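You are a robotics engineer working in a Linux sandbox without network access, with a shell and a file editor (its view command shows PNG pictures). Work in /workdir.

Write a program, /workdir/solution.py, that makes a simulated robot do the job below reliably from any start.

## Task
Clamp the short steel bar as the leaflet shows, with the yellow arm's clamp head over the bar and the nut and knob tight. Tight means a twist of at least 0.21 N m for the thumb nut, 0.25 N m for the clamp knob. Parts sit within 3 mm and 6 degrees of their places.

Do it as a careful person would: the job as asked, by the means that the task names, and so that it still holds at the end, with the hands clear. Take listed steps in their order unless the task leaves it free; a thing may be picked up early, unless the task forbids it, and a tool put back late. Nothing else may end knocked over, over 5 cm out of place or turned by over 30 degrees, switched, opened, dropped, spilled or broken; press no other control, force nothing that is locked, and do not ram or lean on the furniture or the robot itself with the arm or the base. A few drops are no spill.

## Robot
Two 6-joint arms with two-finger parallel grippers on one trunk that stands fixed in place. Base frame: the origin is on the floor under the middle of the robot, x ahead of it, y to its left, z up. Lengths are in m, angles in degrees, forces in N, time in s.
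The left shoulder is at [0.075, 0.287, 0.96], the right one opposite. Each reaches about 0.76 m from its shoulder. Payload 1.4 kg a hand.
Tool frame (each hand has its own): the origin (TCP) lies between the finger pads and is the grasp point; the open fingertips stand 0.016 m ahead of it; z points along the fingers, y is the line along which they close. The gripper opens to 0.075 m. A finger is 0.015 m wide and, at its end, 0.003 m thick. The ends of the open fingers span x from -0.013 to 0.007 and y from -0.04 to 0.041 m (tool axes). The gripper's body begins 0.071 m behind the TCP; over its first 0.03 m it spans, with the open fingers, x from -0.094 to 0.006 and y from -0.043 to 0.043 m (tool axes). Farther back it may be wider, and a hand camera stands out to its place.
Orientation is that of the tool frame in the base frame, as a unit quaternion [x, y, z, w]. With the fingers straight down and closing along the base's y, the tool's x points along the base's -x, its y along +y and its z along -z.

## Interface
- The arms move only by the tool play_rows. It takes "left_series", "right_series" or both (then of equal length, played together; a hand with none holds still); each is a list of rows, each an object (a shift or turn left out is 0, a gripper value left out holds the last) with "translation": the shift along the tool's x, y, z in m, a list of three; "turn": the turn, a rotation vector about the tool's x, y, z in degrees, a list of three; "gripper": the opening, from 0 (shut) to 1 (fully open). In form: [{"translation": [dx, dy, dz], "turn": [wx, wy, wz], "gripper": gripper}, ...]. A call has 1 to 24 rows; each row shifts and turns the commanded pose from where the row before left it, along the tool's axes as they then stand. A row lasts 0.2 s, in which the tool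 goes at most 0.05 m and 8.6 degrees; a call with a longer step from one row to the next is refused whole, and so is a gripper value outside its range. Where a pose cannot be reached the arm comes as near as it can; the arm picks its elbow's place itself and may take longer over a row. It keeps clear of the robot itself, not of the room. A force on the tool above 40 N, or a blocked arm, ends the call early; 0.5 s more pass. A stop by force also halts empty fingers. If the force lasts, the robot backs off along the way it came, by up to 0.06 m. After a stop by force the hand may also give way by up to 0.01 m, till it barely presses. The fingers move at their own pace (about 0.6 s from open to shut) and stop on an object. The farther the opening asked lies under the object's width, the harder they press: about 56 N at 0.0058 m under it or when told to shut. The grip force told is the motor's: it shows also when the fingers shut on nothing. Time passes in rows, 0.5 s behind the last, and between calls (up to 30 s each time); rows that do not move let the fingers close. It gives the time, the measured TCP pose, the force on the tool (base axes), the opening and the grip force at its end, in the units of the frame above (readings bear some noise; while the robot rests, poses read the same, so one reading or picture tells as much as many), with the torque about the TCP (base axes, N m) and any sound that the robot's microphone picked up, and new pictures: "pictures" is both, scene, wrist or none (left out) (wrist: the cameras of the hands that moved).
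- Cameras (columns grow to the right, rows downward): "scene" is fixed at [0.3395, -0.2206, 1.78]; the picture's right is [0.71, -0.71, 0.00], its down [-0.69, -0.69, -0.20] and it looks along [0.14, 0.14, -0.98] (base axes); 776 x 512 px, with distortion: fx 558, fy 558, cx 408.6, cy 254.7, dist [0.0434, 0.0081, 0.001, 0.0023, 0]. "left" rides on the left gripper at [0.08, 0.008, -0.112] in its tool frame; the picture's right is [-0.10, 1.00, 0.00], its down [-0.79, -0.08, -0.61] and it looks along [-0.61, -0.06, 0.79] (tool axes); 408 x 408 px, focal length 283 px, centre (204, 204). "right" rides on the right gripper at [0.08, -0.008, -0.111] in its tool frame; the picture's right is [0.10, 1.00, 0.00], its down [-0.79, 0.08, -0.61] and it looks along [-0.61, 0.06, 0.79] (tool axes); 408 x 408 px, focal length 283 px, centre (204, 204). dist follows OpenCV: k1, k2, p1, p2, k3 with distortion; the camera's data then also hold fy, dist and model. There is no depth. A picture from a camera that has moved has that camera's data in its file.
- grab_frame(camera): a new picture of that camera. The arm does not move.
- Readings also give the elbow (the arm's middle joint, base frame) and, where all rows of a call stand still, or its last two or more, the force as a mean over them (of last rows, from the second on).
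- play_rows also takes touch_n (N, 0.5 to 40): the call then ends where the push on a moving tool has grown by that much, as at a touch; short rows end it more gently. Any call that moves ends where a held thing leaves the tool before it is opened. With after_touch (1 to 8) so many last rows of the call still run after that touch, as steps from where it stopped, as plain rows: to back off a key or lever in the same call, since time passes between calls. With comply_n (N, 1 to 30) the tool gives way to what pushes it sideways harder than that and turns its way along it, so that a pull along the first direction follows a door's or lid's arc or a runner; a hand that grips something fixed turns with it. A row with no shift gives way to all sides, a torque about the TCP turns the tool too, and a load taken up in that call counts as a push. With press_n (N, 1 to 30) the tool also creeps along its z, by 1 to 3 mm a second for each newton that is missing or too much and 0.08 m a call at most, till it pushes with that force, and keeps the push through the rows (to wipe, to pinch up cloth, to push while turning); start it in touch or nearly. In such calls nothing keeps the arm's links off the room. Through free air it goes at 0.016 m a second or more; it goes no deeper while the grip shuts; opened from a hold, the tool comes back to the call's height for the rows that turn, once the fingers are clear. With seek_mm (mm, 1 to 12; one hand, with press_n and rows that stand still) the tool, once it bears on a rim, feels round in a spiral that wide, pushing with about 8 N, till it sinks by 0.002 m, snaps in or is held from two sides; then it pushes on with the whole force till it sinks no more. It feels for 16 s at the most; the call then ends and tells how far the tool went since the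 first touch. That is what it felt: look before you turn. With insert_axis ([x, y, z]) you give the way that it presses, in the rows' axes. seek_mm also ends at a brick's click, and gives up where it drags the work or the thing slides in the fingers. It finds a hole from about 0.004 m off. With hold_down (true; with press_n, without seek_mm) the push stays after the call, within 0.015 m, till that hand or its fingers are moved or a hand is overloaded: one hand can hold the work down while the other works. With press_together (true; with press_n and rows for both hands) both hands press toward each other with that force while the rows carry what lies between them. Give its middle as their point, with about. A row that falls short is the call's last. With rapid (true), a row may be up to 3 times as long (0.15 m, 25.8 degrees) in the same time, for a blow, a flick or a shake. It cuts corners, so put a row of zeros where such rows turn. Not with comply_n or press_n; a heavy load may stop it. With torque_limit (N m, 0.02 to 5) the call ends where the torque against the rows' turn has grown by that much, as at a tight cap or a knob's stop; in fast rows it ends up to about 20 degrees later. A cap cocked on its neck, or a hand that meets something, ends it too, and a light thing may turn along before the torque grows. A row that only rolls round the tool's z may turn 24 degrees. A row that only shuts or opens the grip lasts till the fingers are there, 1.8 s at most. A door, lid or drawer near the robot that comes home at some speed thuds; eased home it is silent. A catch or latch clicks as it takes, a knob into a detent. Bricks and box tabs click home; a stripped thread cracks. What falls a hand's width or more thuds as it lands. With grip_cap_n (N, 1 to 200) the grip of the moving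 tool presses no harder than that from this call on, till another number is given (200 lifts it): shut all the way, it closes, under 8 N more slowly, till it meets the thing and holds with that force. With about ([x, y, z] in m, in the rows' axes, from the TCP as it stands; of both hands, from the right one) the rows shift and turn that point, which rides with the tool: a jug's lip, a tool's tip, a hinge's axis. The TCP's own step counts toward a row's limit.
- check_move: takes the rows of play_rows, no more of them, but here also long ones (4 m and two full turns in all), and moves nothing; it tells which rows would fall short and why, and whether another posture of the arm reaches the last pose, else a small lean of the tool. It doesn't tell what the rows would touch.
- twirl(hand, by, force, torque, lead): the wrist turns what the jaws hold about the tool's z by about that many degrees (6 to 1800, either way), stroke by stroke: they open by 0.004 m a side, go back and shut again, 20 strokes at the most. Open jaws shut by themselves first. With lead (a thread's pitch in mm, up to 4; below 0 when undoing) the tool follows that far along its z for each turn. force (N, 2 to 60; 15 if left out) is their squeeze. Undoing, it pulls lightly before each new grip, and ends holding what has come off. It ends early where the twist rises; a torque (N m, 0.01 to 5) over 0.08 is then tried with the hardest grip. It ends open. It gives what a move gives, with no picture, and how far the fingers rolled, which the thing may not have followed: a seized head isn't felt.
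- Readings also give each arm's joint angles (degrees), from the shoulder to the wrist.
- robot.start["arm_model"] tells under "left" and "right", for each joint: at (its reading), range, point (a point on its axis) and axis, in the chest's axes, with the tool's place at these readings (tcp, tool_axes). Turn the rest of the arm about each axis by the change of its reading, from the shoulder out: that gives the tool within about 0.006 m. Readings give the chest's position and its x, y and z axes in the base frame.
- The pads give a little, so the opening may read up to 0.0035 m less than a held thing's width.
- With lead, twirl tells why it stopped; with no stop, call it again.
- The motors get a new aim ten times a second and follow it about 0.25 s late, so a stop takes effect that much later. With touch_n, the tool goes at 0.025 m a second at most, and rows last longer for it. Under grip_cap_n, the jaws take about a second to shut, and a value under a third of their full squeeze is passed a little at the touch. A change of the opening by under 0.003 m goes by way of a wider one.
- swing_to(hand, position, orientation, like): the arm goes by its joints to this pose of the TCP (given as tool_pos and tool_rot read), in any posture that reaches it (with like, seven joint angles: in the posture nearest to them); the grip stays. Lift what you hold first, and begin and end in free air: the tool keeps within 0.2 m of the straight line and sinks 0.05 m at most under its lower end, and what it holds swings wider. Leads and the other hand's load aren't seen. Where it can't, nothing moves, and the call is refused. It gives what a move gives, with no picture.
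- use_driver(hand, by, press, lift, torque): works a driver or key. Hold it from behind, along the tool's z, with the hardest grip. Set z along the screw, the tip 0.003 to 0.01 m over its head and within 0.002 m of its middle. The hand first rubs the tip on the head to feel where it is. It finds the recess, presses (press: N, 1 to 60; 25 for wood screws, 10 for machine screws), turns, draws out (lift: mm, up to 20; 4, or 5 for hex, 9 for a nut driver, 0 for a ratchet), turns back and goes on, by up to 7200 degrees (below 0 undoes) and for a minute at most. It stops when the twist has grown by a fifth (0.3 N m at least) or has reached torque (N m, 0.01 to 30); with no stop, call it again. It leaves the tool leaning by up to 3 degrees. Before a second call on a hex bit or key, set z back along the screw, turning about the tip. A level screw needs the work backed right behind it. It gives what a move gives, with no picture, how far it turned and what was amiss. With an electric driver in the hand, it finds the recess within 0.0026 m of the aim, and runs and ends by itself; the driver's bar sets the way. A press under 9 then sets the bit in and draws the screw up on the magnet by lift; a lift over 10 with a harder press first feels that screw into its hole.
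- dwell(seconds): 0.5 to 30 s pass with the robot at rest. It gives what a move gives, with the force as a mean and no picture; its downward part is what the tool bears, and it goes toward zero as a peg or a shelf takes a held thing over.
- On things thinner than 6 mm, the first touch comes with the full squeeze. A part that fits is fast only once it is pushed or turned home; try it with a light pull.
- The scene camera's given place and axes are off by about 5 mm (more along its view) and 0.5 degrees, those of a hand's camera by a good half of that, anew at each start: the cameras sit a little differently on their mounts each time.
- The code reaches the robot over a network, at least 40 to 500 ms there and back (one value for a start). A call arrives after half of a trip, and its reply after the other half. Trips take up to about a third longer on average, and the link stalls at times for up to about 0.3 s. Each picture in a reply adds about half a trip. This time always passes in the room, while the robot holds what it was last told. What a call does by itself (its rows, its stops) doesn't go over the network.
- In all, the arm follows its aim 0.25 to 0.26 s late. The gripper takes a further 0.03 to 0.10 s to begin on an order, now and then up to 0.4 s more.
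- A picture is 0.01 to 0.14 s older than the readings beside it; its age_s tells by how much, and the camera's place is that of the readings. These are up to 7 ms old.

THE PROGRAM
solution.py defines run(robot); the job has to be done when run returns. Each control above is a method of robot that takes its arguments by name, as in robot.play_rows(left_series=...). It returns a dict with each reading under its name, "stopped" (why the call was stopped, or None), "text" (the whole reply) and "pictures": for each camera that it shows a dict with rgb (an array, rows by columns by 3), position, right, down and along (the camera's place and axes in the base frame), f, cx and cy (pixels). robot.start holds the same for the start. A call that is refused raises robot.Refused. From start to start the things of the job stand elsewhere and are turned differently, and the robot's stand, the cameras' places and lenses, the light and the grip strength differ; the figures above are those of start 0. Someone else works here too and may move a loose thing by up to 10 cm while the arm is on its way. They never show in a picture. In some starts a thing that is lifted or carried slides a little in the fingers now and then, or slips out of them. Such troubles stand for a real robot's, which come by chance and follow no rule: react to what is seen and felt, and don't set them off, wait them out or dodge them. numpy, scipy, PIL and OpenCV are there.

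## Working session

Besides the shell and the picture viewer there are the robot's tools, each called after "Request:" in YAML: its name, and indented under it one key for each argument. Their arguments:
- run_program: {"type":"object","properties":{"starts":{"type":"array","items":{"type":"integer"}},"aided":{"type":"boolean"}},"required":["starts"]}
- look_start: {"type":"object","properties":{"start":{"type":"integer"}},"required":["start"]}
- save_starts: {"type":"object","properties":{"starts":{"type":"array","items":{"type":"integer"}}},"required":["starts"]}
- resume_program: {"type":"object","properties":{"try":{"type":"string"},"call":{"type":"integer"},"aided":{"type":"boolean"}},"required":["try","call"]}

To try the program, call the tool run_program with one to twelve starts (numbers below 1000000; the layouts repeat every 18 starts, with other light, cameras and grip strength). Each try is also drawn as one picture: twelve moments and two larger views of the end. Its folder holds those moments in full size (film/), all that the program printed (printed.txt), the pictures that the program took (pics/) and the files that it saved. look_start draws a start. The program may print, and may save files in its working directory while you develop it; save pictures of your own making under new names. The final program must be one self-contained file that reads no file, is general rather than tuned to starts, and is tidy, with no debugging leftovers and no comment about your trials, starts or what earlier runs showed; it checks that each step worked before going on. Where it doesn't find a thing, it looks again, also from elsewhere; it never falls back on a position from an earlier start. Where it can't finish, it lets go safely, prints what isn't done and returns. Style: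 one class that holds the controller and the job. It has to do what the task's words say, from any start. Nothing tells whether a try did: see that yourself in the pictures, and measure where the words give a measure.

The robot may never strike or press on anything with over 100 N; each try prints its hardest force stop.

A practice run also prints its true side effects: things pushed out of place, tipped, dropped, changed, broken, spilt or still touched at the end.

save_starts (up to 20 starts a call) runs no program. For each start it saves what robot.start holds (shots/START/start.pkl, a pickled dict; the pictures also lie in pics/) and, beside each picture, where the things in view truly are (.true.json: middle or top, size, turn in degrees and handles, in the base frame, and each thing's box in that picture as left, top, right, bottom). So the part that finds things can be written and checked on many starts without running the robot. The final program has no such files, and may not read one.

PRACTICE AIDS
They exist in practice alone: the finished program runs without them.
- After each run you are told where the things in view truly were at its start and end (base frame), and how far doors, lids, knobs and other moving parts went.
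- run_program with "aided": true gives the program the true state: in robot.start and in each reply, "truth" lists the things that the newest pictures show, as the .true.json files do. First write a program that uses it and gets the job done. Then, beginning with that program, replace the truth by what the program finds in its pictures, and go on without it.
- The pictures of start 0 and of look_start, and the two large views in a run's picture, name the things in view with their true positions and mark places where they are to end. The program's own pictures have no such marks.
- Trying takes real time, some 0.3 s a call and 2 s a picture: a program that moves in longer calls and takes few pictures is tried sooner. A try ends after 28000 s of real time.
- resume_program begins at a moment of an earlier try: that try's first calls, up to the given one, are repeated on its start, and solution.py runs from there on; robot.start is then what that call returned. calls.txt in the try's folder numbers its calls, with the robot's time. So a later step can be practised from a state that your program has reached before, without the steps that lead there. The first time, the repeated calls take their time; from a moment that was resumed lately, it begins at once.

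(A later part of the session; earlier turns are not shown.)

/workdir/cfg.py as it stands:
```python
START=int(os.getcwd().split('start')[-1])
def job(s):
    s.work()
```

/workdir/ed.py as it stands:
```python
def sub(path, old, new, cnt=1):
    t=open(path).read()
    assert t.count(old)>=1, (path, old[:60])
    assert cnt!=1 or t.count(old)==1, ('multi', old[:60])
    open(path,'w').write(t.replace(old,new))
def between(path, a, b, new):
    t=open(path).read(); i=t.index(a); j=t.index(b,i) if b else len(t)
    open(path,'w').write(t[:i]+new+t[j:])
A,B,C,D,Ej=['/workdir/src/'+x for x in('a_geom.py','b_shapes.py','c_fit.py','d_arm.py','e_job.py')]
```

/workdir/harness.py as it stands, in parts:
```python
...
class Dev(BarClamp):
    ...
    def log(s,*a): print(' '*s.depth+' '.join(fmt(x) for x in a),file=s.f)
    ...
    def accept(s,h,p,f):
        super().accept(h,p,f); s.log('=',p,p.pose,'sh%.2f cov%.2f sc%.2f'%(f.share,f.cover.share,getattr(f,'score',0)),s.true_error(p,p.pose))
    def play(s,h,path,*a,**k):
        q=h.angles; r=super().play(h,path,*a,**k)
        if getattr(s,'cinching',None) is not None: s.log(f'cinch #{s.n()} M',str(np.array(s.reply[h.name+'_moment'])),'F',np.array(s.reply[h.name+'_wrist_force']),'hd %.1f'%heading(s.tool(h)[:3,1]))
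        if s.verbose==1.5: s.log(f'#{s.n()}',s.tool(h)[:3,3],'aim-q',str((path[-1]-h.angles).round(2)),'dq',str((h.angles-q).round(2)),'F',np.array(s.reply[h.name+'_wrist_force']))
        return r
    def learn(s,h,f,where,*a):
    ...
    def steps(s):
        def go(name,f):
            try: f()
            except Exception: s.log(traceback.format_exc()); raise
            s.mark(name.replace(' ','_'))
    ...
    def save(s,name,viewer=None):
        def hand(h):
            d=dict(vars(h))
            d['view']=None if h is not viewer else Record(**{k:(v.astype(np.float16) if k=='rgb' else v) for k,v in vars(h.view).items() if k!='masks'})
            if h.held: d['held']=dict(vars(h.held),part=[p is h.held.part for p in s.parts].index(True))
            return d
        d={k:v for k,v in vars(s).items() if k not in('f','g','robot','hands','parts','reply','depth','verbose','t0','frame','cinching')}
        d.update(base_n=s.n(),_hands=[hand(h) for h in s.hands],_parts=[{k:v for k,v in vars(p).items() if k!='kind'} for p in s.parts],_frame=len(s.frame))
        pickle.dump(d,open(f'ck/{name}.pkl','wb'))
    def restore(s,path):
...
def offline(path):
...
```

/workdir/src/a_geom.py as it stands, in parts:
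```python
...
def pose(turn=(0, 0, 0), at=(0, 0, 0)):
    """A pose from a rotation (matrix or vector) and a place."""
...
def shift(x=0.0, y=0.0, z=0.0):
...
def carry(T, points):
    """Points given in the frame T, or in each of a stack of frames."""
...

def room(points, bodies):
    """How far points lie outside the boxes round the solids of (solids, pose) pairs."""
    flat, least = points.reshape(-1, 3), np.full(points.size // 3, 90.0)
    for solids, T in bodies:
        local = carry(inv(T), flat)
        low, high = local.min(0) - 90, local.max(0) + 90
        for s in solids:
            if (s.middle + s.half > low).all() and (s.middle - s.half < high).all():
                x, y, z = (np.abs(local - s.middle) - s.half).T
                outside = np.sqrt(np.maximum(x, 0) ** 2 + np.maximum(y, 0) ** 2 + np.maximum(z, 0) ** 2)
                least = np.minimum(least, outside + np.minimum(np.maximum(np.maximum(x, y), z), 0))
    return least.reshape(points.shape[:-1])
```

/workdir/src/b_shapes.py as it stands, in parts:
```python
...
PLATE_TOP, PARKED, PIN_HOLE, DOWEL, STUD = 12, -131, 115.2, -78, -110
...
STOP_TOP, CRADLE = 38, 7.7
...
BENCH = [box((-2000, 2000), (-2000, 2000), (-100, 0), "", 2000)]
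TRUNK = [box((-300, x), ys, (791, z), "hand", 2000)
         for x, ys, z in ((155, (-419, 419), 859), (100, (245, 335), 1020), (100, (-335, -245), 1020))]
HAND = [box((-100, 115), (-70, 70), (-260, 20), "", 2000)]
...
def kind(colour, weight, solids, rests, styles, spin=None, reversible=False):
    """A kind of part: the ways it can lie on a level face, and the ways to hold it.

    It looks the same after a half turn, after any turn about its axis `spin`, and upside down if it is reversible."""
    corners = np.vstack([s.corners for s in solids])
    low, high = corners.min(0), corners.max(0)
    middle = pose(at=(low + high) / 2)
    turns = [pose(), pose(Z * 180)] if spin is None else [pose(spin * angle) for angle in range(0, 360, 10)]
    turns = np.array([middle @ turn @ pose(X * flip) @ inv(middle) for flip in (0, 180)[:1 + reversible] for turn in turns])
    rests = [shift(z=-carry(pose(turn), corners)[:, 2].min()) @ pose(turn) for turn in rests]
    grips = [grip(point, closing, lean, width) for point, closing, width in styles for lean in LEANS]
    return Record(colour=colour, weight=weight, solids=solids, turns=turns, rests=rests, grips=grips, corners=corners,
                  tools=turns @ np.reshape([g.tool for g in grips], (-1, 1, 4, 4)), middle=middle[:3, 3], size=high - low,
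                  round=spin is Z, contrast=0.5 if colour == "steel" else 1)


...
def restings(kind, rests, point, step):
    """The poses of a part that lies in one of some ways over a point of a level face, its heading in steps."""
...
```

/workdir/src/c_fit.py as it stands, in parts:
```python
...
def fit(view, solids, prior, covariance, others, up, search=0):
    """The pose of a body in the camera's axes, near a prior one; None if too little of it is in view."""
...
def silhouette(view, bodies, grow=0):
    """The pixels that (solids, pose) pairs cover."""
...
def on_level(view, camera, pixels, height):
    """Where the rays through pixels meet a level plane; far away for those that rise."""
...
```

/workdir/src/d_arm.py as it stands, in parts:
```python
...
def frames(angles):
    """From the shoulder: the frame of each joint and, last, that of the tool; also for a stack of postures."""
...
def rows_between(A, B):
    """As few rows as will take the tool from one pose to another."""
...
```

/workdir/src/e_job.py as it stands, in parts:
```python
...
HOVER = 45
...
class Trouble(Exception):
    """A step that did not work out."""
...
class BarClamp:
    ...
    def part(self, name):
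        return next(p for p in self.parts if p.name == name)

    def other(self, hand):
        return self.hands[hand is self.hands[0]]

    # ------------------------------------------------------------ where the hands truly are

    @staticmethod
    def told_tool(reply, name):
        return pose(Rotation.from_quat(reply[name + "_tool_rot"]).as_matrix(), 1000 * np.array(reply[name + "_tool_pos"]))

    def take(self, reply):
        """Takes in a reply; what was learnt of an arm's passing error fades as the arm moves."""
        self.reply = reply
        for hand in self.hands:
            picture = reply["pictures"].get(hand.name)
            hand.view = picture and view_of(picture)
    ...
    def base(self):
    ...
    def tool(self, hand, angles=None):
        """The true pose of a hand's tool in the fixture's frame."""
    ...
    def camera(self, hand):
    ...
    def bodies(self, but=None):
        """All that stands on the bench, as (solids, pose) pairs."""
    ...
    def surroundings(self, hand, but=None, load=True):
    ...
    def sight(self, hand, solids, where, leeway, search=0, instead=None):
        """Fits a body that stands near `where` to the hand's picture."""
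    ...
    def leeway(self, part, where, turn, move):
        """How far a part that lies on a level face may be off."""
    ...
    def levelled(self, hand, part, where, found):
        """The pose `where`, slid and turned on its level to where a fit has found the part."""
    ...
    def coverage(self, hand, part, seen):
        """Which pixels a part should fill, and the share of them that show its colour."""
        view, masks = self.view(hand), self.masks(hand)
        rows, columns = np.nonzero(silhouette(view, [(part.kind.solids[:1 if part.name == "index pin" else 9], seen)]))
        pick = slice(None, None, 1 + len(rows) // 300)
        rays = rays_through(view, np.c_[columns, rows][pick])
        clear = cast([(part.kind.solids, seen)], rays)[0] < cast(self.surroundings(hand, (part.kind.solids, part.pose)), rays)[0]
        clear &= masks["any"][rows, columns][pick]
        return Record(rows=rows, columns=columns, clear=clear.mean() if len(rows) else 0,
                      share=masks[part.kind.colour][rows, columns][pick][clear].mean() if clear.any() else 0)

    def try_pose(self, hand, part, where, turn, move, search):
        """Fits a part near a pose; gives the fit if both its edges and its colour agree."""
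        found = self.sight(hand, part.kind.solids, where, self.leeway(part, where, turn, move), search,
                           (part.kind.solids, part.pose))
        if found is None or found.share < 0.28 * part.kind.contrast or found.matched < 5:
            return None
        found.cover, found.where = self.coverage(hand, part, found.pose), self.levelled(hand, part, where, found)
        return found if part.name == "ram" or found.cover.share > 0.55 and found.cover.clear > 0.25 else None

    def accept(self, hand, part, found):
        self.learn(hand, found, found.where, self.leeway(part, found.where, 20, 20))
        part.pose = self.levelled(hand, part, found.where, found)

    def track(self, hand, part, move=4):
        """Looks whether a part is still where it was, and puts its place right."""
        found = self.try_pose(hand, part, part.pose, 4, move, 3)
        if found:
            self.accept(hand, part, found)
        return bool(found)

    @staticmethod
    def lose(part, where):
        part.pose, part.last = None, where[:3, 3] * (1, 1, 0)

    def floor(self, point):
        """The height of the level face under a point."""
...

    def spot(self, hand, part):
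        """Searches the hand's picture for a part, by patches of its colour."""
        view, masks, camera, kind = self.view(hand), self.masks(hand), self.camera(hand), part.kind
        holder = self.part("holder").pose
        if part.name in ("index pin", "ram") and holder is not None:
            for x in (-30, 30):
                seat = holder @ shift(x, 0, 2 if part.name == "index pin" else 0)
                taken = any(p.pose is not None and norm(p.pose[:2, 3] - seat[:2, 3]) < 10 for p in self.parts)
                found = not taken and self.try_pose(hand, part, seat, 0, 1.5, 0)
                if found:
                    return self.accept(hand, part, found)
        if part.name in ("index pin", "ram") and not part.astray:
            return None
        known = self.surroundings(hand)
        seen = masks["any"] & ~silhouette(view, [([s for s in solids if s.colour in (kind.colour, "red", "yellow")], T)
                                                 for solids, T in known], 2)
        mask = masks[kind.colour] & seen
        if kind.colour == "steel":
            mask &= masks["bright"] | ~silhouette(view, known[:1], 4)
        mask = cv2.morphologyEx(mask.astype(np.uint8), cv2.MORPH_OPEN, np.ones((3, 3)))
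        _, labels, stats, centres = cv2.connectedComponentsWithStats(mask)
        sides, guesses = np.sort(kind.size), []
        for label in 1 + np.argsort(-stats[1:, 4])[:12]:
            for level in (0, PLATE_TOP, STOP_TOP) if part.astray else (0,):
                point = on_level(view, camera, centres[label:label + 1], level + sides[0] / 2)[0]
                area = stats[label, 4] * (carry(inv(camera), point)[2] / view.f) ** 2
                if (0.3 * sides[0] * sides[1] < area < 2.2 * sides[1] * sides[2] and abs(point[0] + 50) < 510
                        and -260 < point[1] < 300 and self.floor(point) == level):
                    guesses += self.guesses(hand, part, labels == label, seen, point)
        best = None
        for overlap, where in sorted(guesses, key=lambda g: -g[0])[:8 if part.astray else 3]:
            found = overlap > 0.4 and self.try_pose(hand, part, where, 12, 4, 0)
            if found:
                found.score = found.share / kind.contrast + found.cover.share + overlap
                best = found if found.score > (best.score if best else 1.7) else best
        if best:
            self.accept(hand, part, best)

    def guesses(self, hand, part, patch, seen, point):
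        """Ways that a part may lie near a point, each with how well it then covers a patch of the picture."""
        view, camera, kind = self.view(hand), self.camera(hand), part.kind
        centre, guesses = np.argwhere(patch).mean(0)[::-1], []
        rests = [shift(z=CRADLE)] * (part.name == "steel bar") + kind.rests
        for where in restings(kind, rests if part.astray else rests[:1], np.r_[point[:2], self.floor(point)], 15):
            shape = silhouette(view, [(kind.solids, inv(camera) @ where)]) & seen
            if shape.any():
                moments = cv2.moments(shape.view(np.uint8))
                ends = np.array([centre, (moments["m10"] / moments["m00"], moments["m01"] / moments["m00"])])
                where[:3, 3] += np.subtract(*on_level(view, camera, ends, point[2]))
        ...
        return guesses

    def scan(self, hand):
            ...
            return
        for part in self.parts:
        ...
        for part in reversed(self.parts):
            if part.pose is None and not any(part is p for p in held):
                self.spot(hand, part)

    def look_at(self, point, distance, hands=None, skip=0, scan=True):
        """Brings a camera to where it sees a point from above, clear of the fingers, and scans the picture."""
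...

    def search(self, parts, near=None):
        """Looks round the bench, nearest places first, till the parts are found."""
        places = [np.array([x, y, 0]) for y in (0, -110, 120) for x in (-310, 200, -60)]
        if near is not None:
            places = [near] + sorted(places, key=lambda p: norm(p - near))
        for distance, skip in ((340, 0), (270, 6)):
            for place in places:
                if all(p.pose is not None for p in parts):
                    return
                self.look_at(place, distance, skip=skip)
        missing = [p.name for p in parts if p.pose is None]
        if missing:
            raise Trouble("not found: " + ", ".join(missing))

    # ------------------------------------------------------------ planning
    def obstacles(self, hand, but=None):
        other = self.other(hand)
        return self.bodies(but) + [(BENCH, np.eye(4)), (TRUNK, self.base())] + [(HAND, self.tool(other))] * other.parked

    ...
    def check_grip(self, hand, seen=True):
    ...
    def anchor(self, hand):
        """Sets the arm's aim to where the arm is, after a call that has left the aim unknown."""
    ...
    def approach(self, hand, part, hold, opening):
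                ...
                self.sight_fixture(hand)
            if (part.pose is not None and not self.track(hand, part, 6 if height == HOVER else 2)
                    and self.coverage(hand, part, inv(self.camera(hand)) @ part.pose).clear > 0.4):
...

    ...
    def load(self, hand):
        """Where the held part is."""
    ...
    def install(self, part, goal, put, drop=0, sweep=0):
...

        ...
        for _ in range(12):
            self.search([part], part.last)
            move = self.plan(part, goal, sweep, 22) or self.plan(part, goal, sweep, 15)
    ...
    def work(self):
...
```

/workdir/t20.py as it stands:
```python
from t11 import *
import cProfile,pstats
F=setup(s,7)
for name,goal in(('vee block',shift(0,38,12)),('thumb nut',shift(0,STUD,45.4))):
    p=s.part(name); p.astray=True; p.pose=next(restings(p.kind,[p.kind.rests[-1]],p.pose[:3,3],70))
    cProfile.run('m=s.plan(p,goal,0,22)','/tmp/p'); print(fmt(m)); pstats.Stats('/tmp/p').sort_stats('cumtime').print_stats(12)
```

```bash
cd /workdir; python3 - <<'E'
from ed import *
between(A,'def room(',None,'''def room(points, bodies):
    """How far points lie outside the boxes round the solids of (solids, pose) pairs; 90 at the most."""
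    flat, least = np.float32(points.reshape(-1, 3).T.copy()), np.full(points.size // 3, 90, np.float32)
    for solids, T in bodies if points.size else []:
        back = np.float32(inv(T))
        local = back[:3, :3] @ flat + back[:3, 3:]
        for s in solids:
            middle, half = np.float32(s.middle)[:, None], np.float32(s.half)[:, None]
            beyond = np.abs(local - middle) - half
            most = beyond.max(0)
            near = np.flatnonzero(most < least)
            outside = np.maximum(beyond.take(near, 1), 0)
            least[near] = np.minimum(least[near], np.sqrt((outside * outside).sum(0)) + np.minimum(most[near], 0))
    return least.reshape(points.shape[:-1])
''')
sub(Ej,'return self.bodies(but) + [(BENCH, np.eye(4)), (TRUNK, self.base())] + [(HAND, self.tool(other))] * other.parked','return [(BENCH, np.eye(4))] + self.bodies(but) + [(TRUNK, self.base())] + [(HAND, self.tool(other))] * other.parked')
E
timeout 500 python3 t20.py | grep -E "move|seconds|room|carry" | cut -c1-130; timeout 500 python3 -u t19.py 7
```

```text
move(left lean150 w25 cost15.0 to<-150.2 -75.0 34.2 y0 t90> relay)
         2745785 function calls (2745777 primitive calls) in 13.673 seconds
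     3696    4.073    0.001    7.254    0.002 <string>:143(room)
move(right lean-135 w27 cost18.8 to<-82.4 -65.1 28.1 y-90 t80> relay)
         651615 function calls in 4.968 seconds
      898    1.938    0.002    3.118    0.003 <string>:143(room)
7 lock r0: [l c7 -15>-15 @-165,-55 t0/0] [r c3 25>25 @0,38 t0/0] 8s
7 lock r1: [l c13 -25>60 @-75,-65 t0/5] [l c3 20>20 @0,38 t0/0] 11s
7 lock r2: [l c8 -30>55 @-75,-65 t0/5] [l c2 20>20 @0,38 t0/0] 9s
7 lock r3: [l c15 -25>65 @-150,-75 t90/90] [r c8 -35>55 @-75,-65 t0/0] [l c2 20>20 @0,38 t0/0] 18s
7 stop r0: [l c5 -5>-5 @-135,-75 t0/0] [r c1 15>15 @0,-94 t0/0] 12s
7 stop r1: [l c6 -30>55 @-75,-65 t0/5] [r c1 5>5 @0,-94 t0/0] 11s
7 stop r2: [r c10 50>-35 @-75,-65 t180/175] [r c1 10>10 @0,-94 t0/0] 13s
7  nut r0: [r c8 45>45 @0,-110 t0/0] 11s
7  nut r1: NONE 0s
7  nut r2: [r c20 45>-40 @-159,-59 t90/95] [l c8 55>-35 @-75,-65 t0/0] [r c1 5>5 @0,-110 t0/0] 25s
7  pin r0: [r c11 -15>-28 @-111,-75 t77/77] [r c5 -27>50 @0,115 t0/0] 11s
7  pin r1: [r c8 -10>75 @0,115 t0/0] 12s
7  pin r2: [r c13 50>-43 @-189,-55 t77/87] [r c5 -22>55 @0,115 t0/0] 12s
7 ram r0: [r c13 0>0 @-245,-146 t90/90] [l c6 -35>55 @0,0 t0/0] 12s
7 ram r1: [r c3 25>25 @0,0 t0/0] 1s
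7 knob r0: [r c2 25>25 @0,0 t0/0] 0s
7 knob r1: [r c5 -31>60 @0,0 t0/0] 0s
7 knob r2: [r c10 -35>55 @-135,-89 t90/90] [l c4 -35>55 @0,0 t0/0] 10s
```

```bash
cd /workdir; cat > t21.py <<'E'
from harness import *
import glob
s=offline(None); s.log=lambda *a:None
def test(f,name):
    s.restore(f); h=[h for h in s.hands if h.view is not None][0]; p=s.part(name)
    if p.pose is None or p.seated or abs(p.pose[2,2])<.9: return
    c=carry(p.pose,p.kind.middle); d=norm(c-s.camera(h)[:3,3])
    if d>330: return
    t=[t for t in s.truth if t['name']==name]
    if not t: return
    o=f'{f[5:]} tilt{t[0]["tilt"]:.0f} d{d:.0f} '; r=[]
    for rest in (p.kind.rests[0],p.kind.rests[2]):
        w=next(restings(p.kind,[rest],np.r_[c[:2],s.floor(c)],30))
        g=s.try_pose(h,p,w,4,4,3)
        if g: r.append(g.share); o+=f'| sh{g.share:.2f} m{g.matched:.0f} mer{g.merit:.1f} cov{g.cover.share:.2f} clr{g.cover.clear:.2f}'
        else: o+='| none'
    if len(r): print(o)
for f in sorted(glob.glob('runs/033_start3/ck/v*'))[:49]+sorted(glob.glob('runs/033_start[48]/ck/v01*')): test(f,'thumb nut')
for f in sorted(glob.glob('runs/033_start[48]/ck/v0[45]*'))[::2]: test(f,'clamp knob')
E
python3 t21.py
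```

```text
033_start3/ck/v0101r.pkl tilt0 d170 | sh0.50 m35 mer35.1 cov0.91 clr0.96| none
033_start3/ck/v0103r.pkl tilt0 d154 | sh0.45 m32 mer32.0 cov0.92 clr0.98| none
033_start3/ck/v0110r.pkl tilt0 d146 | sh0.38 m26 mer25.7 cov0.91 clr0.96| none
033_start3/ck/v0114r.pkl tilt180 d167 | sh0.40 m28 mer27.7 cov0.84 clr0.97| sh0.40 m38 mer37.1 cov0.90 clr0.98
033_start3/ck/v0115r.pkl tilt180 d168 | sh0.42 m29 mer28.5 cov0.86 clr0.96| sh0.42 m41 mer39.4 cov0.92 clr0.98
033_start3/ck/v0117r.pkl tilt180 d152 | sh0.34 m24 mer23.6 cov0.90 clr0.95| sh0.39 m36 mer34.8 cov0.92 clr0.96
033_start3/ck/v0123r.pkl tilt180 d146 | sh0.32 m22 mer21.7 cov0.88 clr0.93| sh0.39 m36 mer34.3 cov0.94 clr0.96
033_start4/ck/v0166r.pkl tilt0 d180 | sh0.52 m35 mer35.0 cov0.92 clr0.96| none
033_start4/ck/v0176r.pkl tilt0 d157 | sh0.46 m31 mer31.0 cov0.97 clr0.96| none
033_start4/ck/v0186r.pkl tilt0 d150 | sh0.43 m29 mer28.5 cov0.95 clr0.97| none
033_start8/ck/v0101l.pkl tilt0 d330 | sh0.52 m22 mer21.7 cov0.81 clr0.92| sh0.39 m21 mer17.3 cov0.86 clr0.91
033_start8/ck/v0162r.pkl tilt0 d181 | sh0.44 m29 mer28.9 cov0.89 clr0.98| none
033_start8/ck/v0164r.pkl tilt0 d158 | sh0.39 m26 mer26.2 cov0.93 clr0.96| none
033_start8/ck/v0167r.pkl tilt0 d146 | sh0.39 m27 mer26.6 cov0.93 clr0.98| none
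033_start4/ck/v0400r.pkl tilt0 d298 | sh0.52 m45 mer45.2 cov0.95 clr0.97| none
033_start4/ck/v0405r.pkl tilt0 d275 | sh0.53 m44 mer43.9 cov0.91 clr0.98| sh0.28 m32 mer31.1 cov0.90 clr0.95
033_start4/ck/v0410r.pkl tilt0 d273 | sh0.55 m41 mer41.2 cov0.95 clr0.96| sh0.28 m31 mer30.0 cov0.92 clr0.94
033_start4/ck/v0414r.pkl tilt0 d227 | sh0.49 m29 mer27.5 cov0.98 clr0.97| sh0.33 m24 mer21.8 cov0.98 clr0.99
033_start4/ck/v0421r.pkl tilt0 d213 | sh0.52 m21 mer21.0 cov0.84 clr0.97| sh0.37 m19 mer18.6 cov0.82 clr0.90
033_start4/ck/v0431r.pkl tilt0 d268 | none| sh0.32 m7 mer6.6 cov0.89 clr0.67
033_start4/ck/v0436r.pkl tilt0 d255 | sh0.65 m7 mer7.0 cov0.79 clr0.65| none
033_start4/ck/v0440r.pkl tilt0 d285 | sh0.55 m43 mer42.3 cov0.98 clr0.96| sh0.28 m33 mer30.9 cov0.96 clr0.96
033_start4/ck/v0444r.pkl tilt0 d265 | sh0.57 m43 mer43.1 cov0.97 clr0.96| sh0.32 m38 mer37.6 cov0.93 clr0.97
033_start4/ck/v0466r.pkl tilt0 d145 | sh0.46 m44 mer42.6 cov0.86 clr0.97| sh0.33 m40 mer39.8 cov0.84 clr0.97
033_start4/ck/v0487r.pkl tilt0 d156 | sh0.50 m56 mer55.9 cov0.99 clr0.98| none
033_start4/ck/v0505r.pkl tilt0 d167 | sh0.58 m38 mer37.6 cov0.93 clr0.71| none
033_start4/ck/v0525r.pkl tilt0 d155 | sh0.40 m39 mer38.8 cov0.97 clr0.95| none
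033_start8/ck/v0446r.pkl tilt0 d163 | sh0.46 m54 mer53.7 cov0.96 clr0.97| none
033_start8/ck/v0455r.pkl tilt0 d142 | sh0.43 m45 mer44.5 cov0.98 clr0.96| none
```

```bash
cd /workdir; python3 - <<'E'
from ed import *
between(Ej,'    def try_pose(self','    @staticmethod\n    def lose','''    def try_pose(self, hand, part, where, turn, move, search):
        """Fits a part near a pose; gives the fit if both its edges and its colour agree."""
        found = self.sight(hand, part.kind.solids, where, self.leeway(part, where, turn, move), search,
                           (part.kind.solids, part.pose))
        if found is None or found.share < 0.28 * part.kind.contrast or found.matched < 5:
            return None
        found.cover, found.where = self.coverage(hand, part, found.pose), self.levelled(hand, part, where, found)
        found.evidence = (found.merit - 0.15 * part.kind.contrast * found.edge.weight.sum()) * found.cover.share
        return found if part.name == "ram" or found.cover.share > 0.55 and found.cover.clear > 0.25 else None

    def accept(self, hand, part, found):
        self.learn(hand, found, found.where, self.leeway(part, found.where, 20, 20))
        part.pose = self.levelled(hand, part, found.where, found)

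    def track(self, hand, part, move=4, anew=False):
        """Looks whether a part is still where it was, and puts its place right; `anew` weighs other ways to lie too."""
        found = self.try_pose(hand, part, part.pose, 4, move, 3)
        rival = anew and self.spot(hand, part)
        if rival and (not found or rival.evidence > 1.15 * found.evidence):
            found = rival
        if found:
            self.accept(hand, part, found)
        return bool(found)

''')
between(Ej,'    def spot(self','    def guesses(','''    def spot(self, hand, part):
        """Searches the hand's picture for a part, in its holder or by patches of its colour; gives the best fit."""
        view, masks, camera, kind = self.view(hand), self.masks(hand), self.camera(hand), part.kind
        holder = self.part("holder").pose
        if part.name in ("index pin", "ram") and holder is not None:
            for x in (-30, 30):
                seat = holder @ shift(x, 0, 2 if part.name == "index pin" else 0)
                taken = any(p is not part and p.pose is not None and norm(p.pose[:2, 3] - seat[:2, 3]) < 10 for p in self.parts)
                found = not taken and self.try_pose(hand, part, seat, 0, 1.5, 0)
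                if found:
                    return found
        if part.name in ("index pin", "ram") and not part.astray:
            return None
        known = self.surroundings(hand, (kind.solids, part.pose))
        seen = masks["any"] & ~silhouette(view, [([s for s in solids if s.colour in (kind.colour, "red", "yellow")], T)
                                                 for solids, T in known], 2)
        mask = masks[kind.colour] & seen
        if kind.colour == "steel":
            mask &= masks["bright"] | ~silhouette(view, known[:1], 4)
        mask = cv2.morphologyEx(mask.astype(np.uint8), cv2.MORPH_OPEN, np.ones((3, 3)))
        _, labels, stats, centres = cv2.connectedComponentsWithStats(mask)
        sides, guesses, fits = np.sort(kind.size), [], []
        for label in 1 + np.argsort(-stats[1:, 4])[:12]:
            for level in (0, PLATE_TOP, STOP_TOP) if part.astray else (0,):
                point = on_level(view, camera, centres[label:label + 1], level + sides[0] / 2)[0]
                area = stats[label, 4] * (carry(inv(camera), point)[2] / view.f) ** 2
                if (0.3 * sides[0] * sides[1] < area < 2.2 * sides[1] * sides[2] and abs(point[0] + 50) < 510
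                        and -260 < point[1] < 300 and self.floor(point) == level):
                    guesses += self.guesses(hand, part, labels == label, seen, point)
        for overlap, where in sorted(guesses, key=lambda g: -g[0])[:12 if part.astray else 3]:
            found = overlap > 0.4 and self.try_pose(hand, part, where, 12, 4, 0)
            if found and found.share / kind.contrast + found.cover.share + overlap > 1.7:
                fits.append(found)
        return max(fits, key=lambda f: f.evidence, default=None)

''')
sub(Ej,'''        for where in restings(kind, rests if part.astray else rests[:1], np.r_[point[:2], self.floor(point)], 15):
            shape = silhouette(view, [(kind.solids, inv(camera) @ where)]) & seen''','''        for where in restings(kind, rests if part.astray else rests[:1], np.r_[point[:2], self.floor(point)], 15):
            shape = silhouette(view, [(kind.coloured, inv(camera) @ where)]) & seen''')
sub(Ej,'''                shape = silhouette(view, [(kind.solids, inv(camera) @ where)]) & seen''','''                shape = silhouette(view, [(kind.coloured, inv(camera) @ where)]) & seen''')
sub(Ej,'''(part.kind.solids[:1 if part.name == "index pin" else 9], seen)''','(part.kind.coloured, seen)')
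sub(B,'round=spin is Z,','coloured=[s for s in solids if s.colour == colour], round=spin is Z,')
sub(Ej,'''            if part.pose is None and not any(part is p for p in held):
                self.spot(hand, part)
''','''            found = part.pose is None and not any(part is p for p in held) and self.spot(hand, part)
            if found:
                self.accept(hand, part, found)
''')
sub(Ej,'not self.track(hand, part, 6 if height == HOVER else 2)','not self.track(hand, part, *((6, part.astray) if height == HOVER else (2,)))')
sub(Ej,'''        for distance, skip in ((340, 0), (270, 6)):
            for place in places:
                if all(p.pose is not None for p in parts):
                    return
                self.look_at(place, distance, skip=skip)
        missing = [p.name for p in parts if p.pose is None]
        if missing:
            raise Trouble("not found: " + ", ".join(missing))
''','''        for distance, skip in ((300, 0), (340, 3), (250, 8)):
            for place in places:
                if part.pose is not None:
                    return
                self.look_at(place, distance, skip=skip)
            part.astray |= part.pose is None
        if part.pose is None:
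            raise Trouble(f"the {part.name} was not found")
''')
sub(Ej,'''    def search(self, parts, near=None):
        """Looks round the bench, nearest places first, till the parts are found."""''','''    def search(self, part):
        """Looks round the bench till a part is found, first where it was seen last."""''')
sub(Ej,'''        if near is not None:
            places = [near] + sorted(places, key=lambda p: norm(p - near))''','''        if part.last is not None:
            places = [part.last] + sorted(places, key=lambda p: norm(p - part.last))''')
sub(Ej,'self.search([part], part.last)','self.search(part)')
sub('harness.py',"""        q=h.angles; r=super().play(h,path,*a,**k)
""","""        todo=getattr(s,'drops',{})
        if h.held and len(path)>=6 and not k.get('torque_limit') and todo.get(h.held.part.name) and s.rng.random()<.6:
            todo[h.held.part.name]-=1; n=s.rng.integers(3,len(path)+1); poses=frames([h.aim,*path[:n]])[-1]
            rows=[r for A,B in zip(poses,poses[1:]) for r in rows_between(A,B)][:22]; h.aim=path[n-1]
            rows[-2]['gripper']=1.; s.take(s.robot.play_rows(**{h.name+'_series':rows},pictures='none')); s.anchor(h)
            s.log('FORCED DROP',h.held.part,s.load(h)); s.check_grip(h,False)
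        q=h.angles; r=super().play(h,path,*a,**k)
""")
sub('harness.py',"'t0','frame','cinching')","'t0','frame','cinching','rng')")
sub('harness.py',"'sh%.2f cov%.2f sc%.2f'%(f.share,f.cover.share,getattr(f,'score',0))","'up%.0f sh%.2f cov%.2f ev%.0f'%(np.degrees(np.arccos(p.pose[2,2].clip(-1,1))),f.share,f.cover.share,f.evidence)")
sub('harness.py',"try: f()\n            except Exception: s.log(traceback.format_exc()); raise","try: f()\n            except Exception as e: s.log('Trouble',e) if isinstance(e,Trouble) else s.log(traceback.format_exc()); raise")
open('cfg.py','w').write('''START=int(os.getcwd().split('start')[-1])
def job(s):
    s.rng=np.random.default_rng(START)
    s.work()
''')
E
cat > ev <<'E'
#!/bin/bash
# ev n : events of the last n runs
for d in $(ls -d /workdir/runs/* | tail -${1:-1}); do echo "== $d"; grep -E "${P:-FORCED|left the tool|stopped in|out of reach|Error|Trouble|REFUSED|relay\) [0-9]|pick False|sits False|<rake_plan|>put_back|CHECKPOINT end |w7[45]\.[0-9] *$}" $d/out.txt | grep -v "torque_limit" | sed 's/=== CHECKPOINT/CK/; s/^ *//; s/play_rows//' | cut -c1-${W:-110}; done
E
chmod +x ev
```

```text
(no output)
```

Request:
run_program:
  starts: [2,3,1,9,10,14]
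  aided: true

```text
start 2: the program ran to its end; ended at 1162 s after 580 calls; force stops 0; side effects: none; picture: runs/034_start2/film.png
truly, at the start (base frame, m): vee block middle [0.274, 0.261, 0.755], turned -25.0 degrees; vee block middle [0.2, 0.096, 0.755], turned -58.0 degrees; end stop middle [0.402, 0.253, 0.753], turned 70.0 degrees; short steel bar middle [0.326, 0.148, 0.76], turned -45.0 degrees; index pin middle [0.601, -0.141, 0.767], turned -45.0 degrees; small ram middle [0.643, -0.184, 0.776], turned -45.0 degrees; thumb nut middle [0.754, -0.201, 0.748], turned 24.0 degrees; clamp knob middle [0.531, -0.196, 0.754], turned 157.0 degrees; small clamp arm middle [0.447, 0.108, 0.832], slid to 0.0 (shut 0.0, open 0.164)
truly, at the end (base frame, m): vee block middle [0.464, -0.058, 0.767], turned -45.0 degrees; vee block middle [0.518, -0.005, 0.767], turned 135.0 degrees; end stop middle [0.425, -0.097, 0.765], turned 135.0 degrees; index pin middle [0.573, 0.049, 0.851], turned 3.0 degrees; thumb nut middle [0.414, -0.109, 0.785], turned 97.0 degrees
truly, parts that move: small clamp arm slides from 0 (shut) to 164 (open) mm: 0 at the start, 0 to 131.4 on the way, 131.4 at the end; flat parts box right side turns from 90 (shut) to 0 (open) degrees: 0 at the start, 0 to 0 on the way, 0 at the end; flat parts box right lid wing turns from 90 (shut) to 0 (open) degrees: 0 at the start, 0 to 0 on the way, 0 at the end
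The bar is clamped.

start 3: the program ran to its end; ended at 1087 s after 509 calls; force stops 0; side effects: none; picture: runs/034_start3/film.png
truly, at the start (base frame, m): vee block middle [0.254, 0.35, 0.755], turned -152.0 degrees; vee block middle [0.291, 0.25, 0.755], turned -9.0 degrees; end stop middle [0.376, 0.451, 0.753], turned 29.0 degrees; short steel bar middle [0.361, 0.325, 0.76], turned -45.0 degrees; index pin middle [0.636, 0.035, 0.767], turned -45.0 degrees; small ram middle [0.679, -0.007, 0.776], turned -45.0 degrees; thumb nut middle [0.58, -0.027, 0.748], turned -169.0 degrees; clamp knob middle [0.682, 0.098, 0.754], turned -167.0 degrees; small clamp arm middle [0.483, 0.285, 0.832], slid to 0.0 (shut 0.0, open 0.164); leaflet middle [0.595, 0.488, 0.873], turned -53.0 degrees; steel pinion middle [0.099, 0.629, 0.748], turned -45.0 degrees; brass flange middle [0.028, 0.573, 0.749], turned -45.0 degrees
truly, at the end (base frame, m): vee block middle [0.554, 0.172, 0.767], turned -45.0 degrees; vee block middle [0.5, 0.118, 0.767], turned -45.0 degrees; end stop middle [0.46, 0.079, 0.765], turned 135.0 degrees; short steel bar middle [0.526, 0.144, 0.782], turned -45.0 degrees; index pin middle [0.608, 0.227, 0.851], turned -35.0 degrees; thumb nut middle [0.449, 0.068, 0.785], turned -145.0 degrees; clamp knob middle [0.526, 0.146, 0.86], turned 2.0 degrees; leaflet middle [0.595, 0.488, 0.873], turned -53.0 degrees; steel pinion middle [0.099, 0.629, 0.748], turned -45.0 degrees; small clamp arm middle [0.574, 0.193, 0.832], slid to 0.1289 (shut 0.0, open 0.164); shaft collar middle [0.156, 0.7, 0.748], turned -45.0 degrees
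truly, parts that move: small clamp arm slides from 0 (shut) to 164 (open) mm: 0 at the start, 0 to 129.6 on the way, 128.9 at the end; flat parts box right front ear turns from 90 (shut) to 0 (open) degrees: -0 at the start, -0 to -0 on the way, -0 at the end; flat parts box right side turns from 90 (shut) to 0 (open) degrees: 0 at the start, 0 to 0 on the way, 0 at the end
The bar is clamped.

start 1: the program ran to its end; ended at 1060 s after 606 calls; force stops 0; side effects: none; picture: runs/034_start1/film.png
truly, at the start (base frame, m): vee block middle [0.329, 0.34, 0.755], turned -94.0 degrees; vee block middle [0.256, 0.147, 0.755], turned -67.0 degrees; end stop middle [0.206, 0.241, 0.753], turned 86.0 degrees; short steel bar middle [0.361, 0.183, 0.76], turned -45.0 degrees; index pin middle [0.636, -0.106, 0.767], turned -45.0 degrees; small ram middle [0.679, -0.148, 0.776], turned -45.0 degrees; thumb nut middle [0.534, -0.162, 0.748], turned -137.0 degrees; clamp knob middle [0.699, -0.011, 0.754], turned -61.0 degrees; small clamp arm middle [0.483, 0.143, 0.832], slid to 0.0 (shut 0.0, open 0.164); leaflet middle [0.608, 0.319, 0.873], turned -49.0 degrees; steel pinion middle [0.099, 0.488, 0.748], turned -45.0 degrees
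truly, at the end (base frame, m): vee block middle [0.5, -0.023, 0.767], turned 135.0 degrees; vee block middle [0.553, 0.031, 0.767], turned -45.0 degrees; end stop middle [0.46, -0.062, 0.765], turned -45.0 degrees; short steel bar middle [0.525, 0.003, 0.783], turned -45.0 degrees; index pin middle [0.608, 0.085, 0.851], turned -35.0 degrees; small ram middle [0.527, 0.004, 0.831], turned 15.0 degrees; thumb nut middle [0.449, -0.074, 0.785], turned -95.0 degrees; clamp knob middle [0.699, -0.011, 0.754], turned -61.0 degrees; shaft collar middle [0.155, 0.559, 0.748], turned -45.0 degrees; leaflet middle [0.608, 0.319, 0.873], turned -49.0 degrees; flat parts box right side middle [-0.015, 0.562, 0.741], turned to 0.0 degrees (shut 90.0, open 0.0)
truly, parts that move: small clamp arm slides from 0 (shut) to 164 (open) mm: 0 at the start, 0 to 130.5 on the way, 130.3 at the end; flat parts box right back ear turns from 90 (shut) to 0 (open) degrees: 0 at the start, 0 to 0 on the way, 0 at the end; flat parts box right side turns from 90 (shut) to 0 (open) degrees: 0 at the start, 0 to 0 on the way, 0 at the end; flat parts box right lid wing turns from 90 (shut) to 0 (open) degrees: 0 at the start, 0 to 0 on the way, 0 at the end; flat parts box right front ear turns from 90 (shut) to 0 (open) degrees: -0 at the start, -0 to -0 on the way, -0 at the end
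Stopped: no hand can take the clamp knob to its place. Not done: clamp knob tight.

start 9: the program ran to its end; ended at 1123 s after 568 calls; force stops 0; side effects: none; picture: runs/034_start9/film.png
truly, at the start (base frame, m): vee block middle [0.515, -0.027, 0.755], turned -162.0 degrees; vee block middle [0.383, -0.079, 0.755], turned -24.0 degrees; end stop middle [0.46, 0.108, 0.753], turned 143.0 degrees; short steel bar middle [0.485, -0.076, 0.76], turned -90.0 degrees; index pin middle [0.475, -0.475, 0.767], turned -90.0 degrees; small ram middle [0.475, -0.535, 0.776], turned -90.0 degrees; thumb nut middle [0.552, -0.506, 0.748], turned 134.0 degrees; clamp knob middle [0.391, -0.614, 0.754], turned -154.0 degrees; brass flange middle [0.425, 0.335, 0.749], turned -90.0 degrees; flat parts box right front ear middle [0.403, 0.458, 0.741], turned to -0.0 degrees (shut 90.0, open 0.0); steel pinion middle [0.515, 0.325, 0.748], turned -90.0 degrees; flat parts box right side middle [0.487, 0.458, 0.741], turned to 0.0 degrees (shut 90.0, open 0.0); flat parts box inner wall middle [0.358, 0.575, 0.741], turned to 0.0 degrees (shut 90.0, open 0.0); flat parts box wall top middle [0.381, 0.575, 0.741], turned to -0.0 degrees (shut 90.0, open 0.0); flat parts box front wall middle [0.405, 0.575, 0.741], turned to -0.0 degrees (shut 90.0, open 0.0); shaft collar middle [0.605, 0.335, 0.748], turned -90.0 degrees
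truly, at the end (base frame, m): vee block middle [0.513, -0.32, 0.767], turned 90.0 degrees; vee block middle [0.437, -0.32, 0.767], turned -90.0 degrees; end stop middle [0.381, -0.319, 0.765], turned 90.0 degrees; short steel bar middle [0.476, -0.32, 0.782], turned -90.0 degrees; index pin middle [0.589, -0.319, 0.851], turned -20.0 degrees; thumb nut middle [0.365, -0.32, 0.785], turned 150.0 degrees; clamp knob middle [0.475, -0.32, 0.86], turned 70.0 degrees; small clamp arm middle [0.543, -0.32, 0.832], slid to 0.1295 (shut 0.0, open 0.164)
truly, parts that move: flat parts box right front ear turns from 90 (shut) to 0 (open) degrees: -0 at the start, -0 to -0 on the way, -0 at the end; flat parts box right side turns from 90 (shut) to 0 (open) degrees: 0 at the start, 0 to 0 on the way, 0 at the end; flat parts box inner wall turns from 90 (shut) to 0 (open) degrees: 0 at the start, 0 to 0 on the way, 0 at the end; flat parts box wall top turns from 90 (shut) to 0 (open) degrees: -0 at the start, -0 to -0 on the way, -0 at the end; flat parts box front wall turns from 90 (shut) to 0 (open) degrees: -0 at the start, -0 to -0 on the way, -0 at the end; small clamp arm slides from 0 (shut) to 164 (open) mm: 0 at the start, 0 to 131.3 on the way, 129.5 at the end; flat parts box right back ear turns from 90 (shut) to 0 (open) degrees: 0 at the start, 0 to 0 on the way, 0 at the end; flat parts box back wall turns from 90 (shut) to 0 (open) degrees: -0 at the start, -0 to -0 on the way, -0 at the end
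The bar is clamped.

start 10: the program ran to its end; ended at 1136 s after 508 calls; force stops 0; side effects: none; picture: runs/034_start10/film.png
truly, at the start (base frame, m): vee block middle [0.325, -0.085, 0.755], turned -127.0 degrees; vee block middle [0.44, 0.009, 0.755], turned -63.0 degrees; end stop middle [0.357, 0.009, 0.753], turned 31.0 degrees; short steel bar middle [0.485, -0.076, 0.76], turned -90.0 degrees; index pin middle [0.475, -0.475, 0.767], turned -90.0 degrees; small ram middle [0.475, -0.535, 0.776], turned -90.0 degrees; thumb nut middle [0.57, -0.55, 0.748], turned -8.0 degrees; clamp knob middle [0.316, -0.376, 0.754], turned -141.0 degrees; brass flange middle [0.425, 0.335, 0.749], turned -90.0 degrees; flat parts box right front ear middle [0.403, 0.458, 0.741], turned to -0.0 degrees (shut 90.0, open 0.0); steel pinion middle [0.515, 0.325, 0.748], turned -90.0 degrees; flat parts box right side middle [0.487, 0.458, 0.741], turned to 0.0 degrees (shut 90.0, open 0.0); flat parts box inner wall middle [0.358, 0.575, 0.741], turned to 0.0 degrees (shut 90.0, open 0.0); flat parts box wall top middle [0.381, 0.575, 0.741], turned to -0.0 degrees (shut 90.0, open 0.0); flat parts box front wall middle [0.405, 0.575, 0.741], turned to -0.0 degrees (shut 90.0, open 0.0); shaft collar middle [0.605, 0.335, 0.748], turned -90.0 degrees
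truly, at the end (base frame, m): vee block middle [0.437, -0.32, 0.767], turned -90.0 degrees; vee block middle [0.513, -0.32, 0.767], turned -90.0 degrees; end stop middle [0.381, -0.32, 0.765], turned -89.0 degrees; short steel bar middle [0.475, -0.32, 0.782], turned -90.0 degrees; index pin middle [0.59, -0.319, 0.851], turned -21.0 degrees; thumb nut middle [0.365, -0.32, 0.785], turned 53.0 degrees; clamp knob middle [0.475, -0.319, 0.86], turned 51.0 degrees; small clamp arm middle [0.543, -0.319, 0.832], slid to 0.1289 (shut 0.0, open 0.164); shaft collar middle [0.605, 0.335, 0.748], turned -90.0 degrees
truly, parts that move: flat parts box right front ear turns from 90 (shut) to 0 (open) degrees: -0 at the start, -0 to -0 on the way, -0 at the end; flat parts box right side turns from 90 (shut) to 0 (open) degrees: 0 at the start, 0 to 0 on the way, 0 at the end; flat parts box inner wall turns from 90 (shut) to 0 (open) degrees: 0 at the start, 0 to 0 on the way, 0 at the end; flat parts box wall top turns from 90 (shut) to 0 (open) degrees: -0 at the start, -0 to -0 on the way, -0 at the end; flat parts box front wall turns from 90 (shut) to 0 (open) degrees: -0 at the start, -0 to -0 on the way, -0 at the end; small clamp arm slides from 0 (shut) to 164 (open) mm: 0 at the start, 0 to 131.1 on the way, 128.9 at the end; flat parts box right back ear turns from 90 (shut) to 0 (open) degrees: 0 at the start, 0 to 0 on the way, 0 at the end; flat parts box back wall turns from 90 (shut) to 0 (open) degrees: -0 at the start, -0 to -0 on the way, -0 at the end
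The bar is clamped.

start 14: the program ran to its end; ended at 1034 s after 490 calls; force stops 0; side effects: none; picture: runs/034_start14/film.png
truly, at the start (base frame, m): vee block middle [0.308, -0.028, 0.755], turned 103.0 degrees; vee block middle [0.4, -0.053, 0.755], turned -128.0 degrees; end stop middle [0.585, -0.06, 0.753], turned 72.0 degrees; short steel bar middle [0.435, -0.126, 0.76], turned -90.0 degrees; index pin middle [0.425, -0.525, 0.767], turned -90.0 degrees; small ram middle [0.425, -0.585, 0.776], turned -90.0 degrees; thumb nut middle [0.53, -0.601, 0.748], turned -93.0 degrees; clamp knob middle [0.306, -0.609, 0.754], turned 49.0 degrees; brass flange middle [0.375, 0.285, 0.749], turned -90.0 degrees; flat parts box right front ear middle [0.353, 0.408, 0.741], turned to -0.0 degrees (shut 90.0, open 0.0); steel pinion middle [0.465, 0.275, 0.748], turned -90.0 degrees; flat parts box right side middle [0.437, 0.408, 0.741], turned to 0.0 degrees (shut 90.0, open 0.0); small clamp arm middle [0.493, -0.24, 0.832], slid to 0.0 (shut 0.0, open 0.164); flat parts box inner wall middle [0.308, 0.525, 0.741], turned to 0.0 degrees (shut 90.0, open 0.0); flat parts box wall top middle [0.331, 0.525, 0.741], turned to -0.0 degrees (shut 90.0, open 0.0); flat parts box front wall middle [0.355, 0.525, 0.741], turned to -0.0 degrees (shut 90.0, open 0.0)
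truly, at the end (base frame, m): vee block middle [0.463, -0.37, 0.767], turned -90.0 degrees; vee block middle [0.387, -0.37, 0.767], turned -90.0 degrees; end stop middle [0.331, -0.369, 0.765], turned 90.0 degrees; short steel bar middle [0.424, -0.37, 0.782], turned -90.0 degrees; index pin middle [0.539, -0.37, 0.851], turned -20.0 degrees; thumb nut middle [0.315, -0.37, 0.785], turned -131.0 degrees; clamp knob middle [0.425, -0.37, 0.86], turned -86.0 degrees; small clamp arm middle [0.493, -0.37, 0.832], slid to 0.13 (shut 0.0, open 0.164)
truly, parts that move: flat parts box right front ear turns from 90 (shut) to 0 (open) degrees: -0 at the start, -0 to -0 on the way, -0 at the end; flat parts box right side turns from 90 (shut) to 0 (open) degrees: 0 at the start, 0 to 0 on the way, 0 at the end; small clamp arm slides from 0 (shut) to 164 (open) mm: 0 at the start, 0 to 130.4 on the way, 130 at the end; flat parts box inner wall turns from 90 (shut) to 0 (open) degrees: 0 at the start, 0 to 0 on the way, 0 at the end; flat parts box wall top turns from 90 (shut) to 0 (open) degrees: -0 at the start, -0 to -0 on the way, -0 at the end; flat parts box front wall turns from 90 (shut) to 0 (open) degrees: -0 at the start, -0 to -0 on the way, -0 at the end; flat parts box left front ear turns from 90 (shut) to 0 (open) degrees: -0 at the start, -0 to -0 on the way, -0 at the end; flat parts box right back ear turns from 90 (shut) to 0 (open) degrees: 0 at the start, 0 to 0 on the way, 0 at the end
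The bar is clamped.
```

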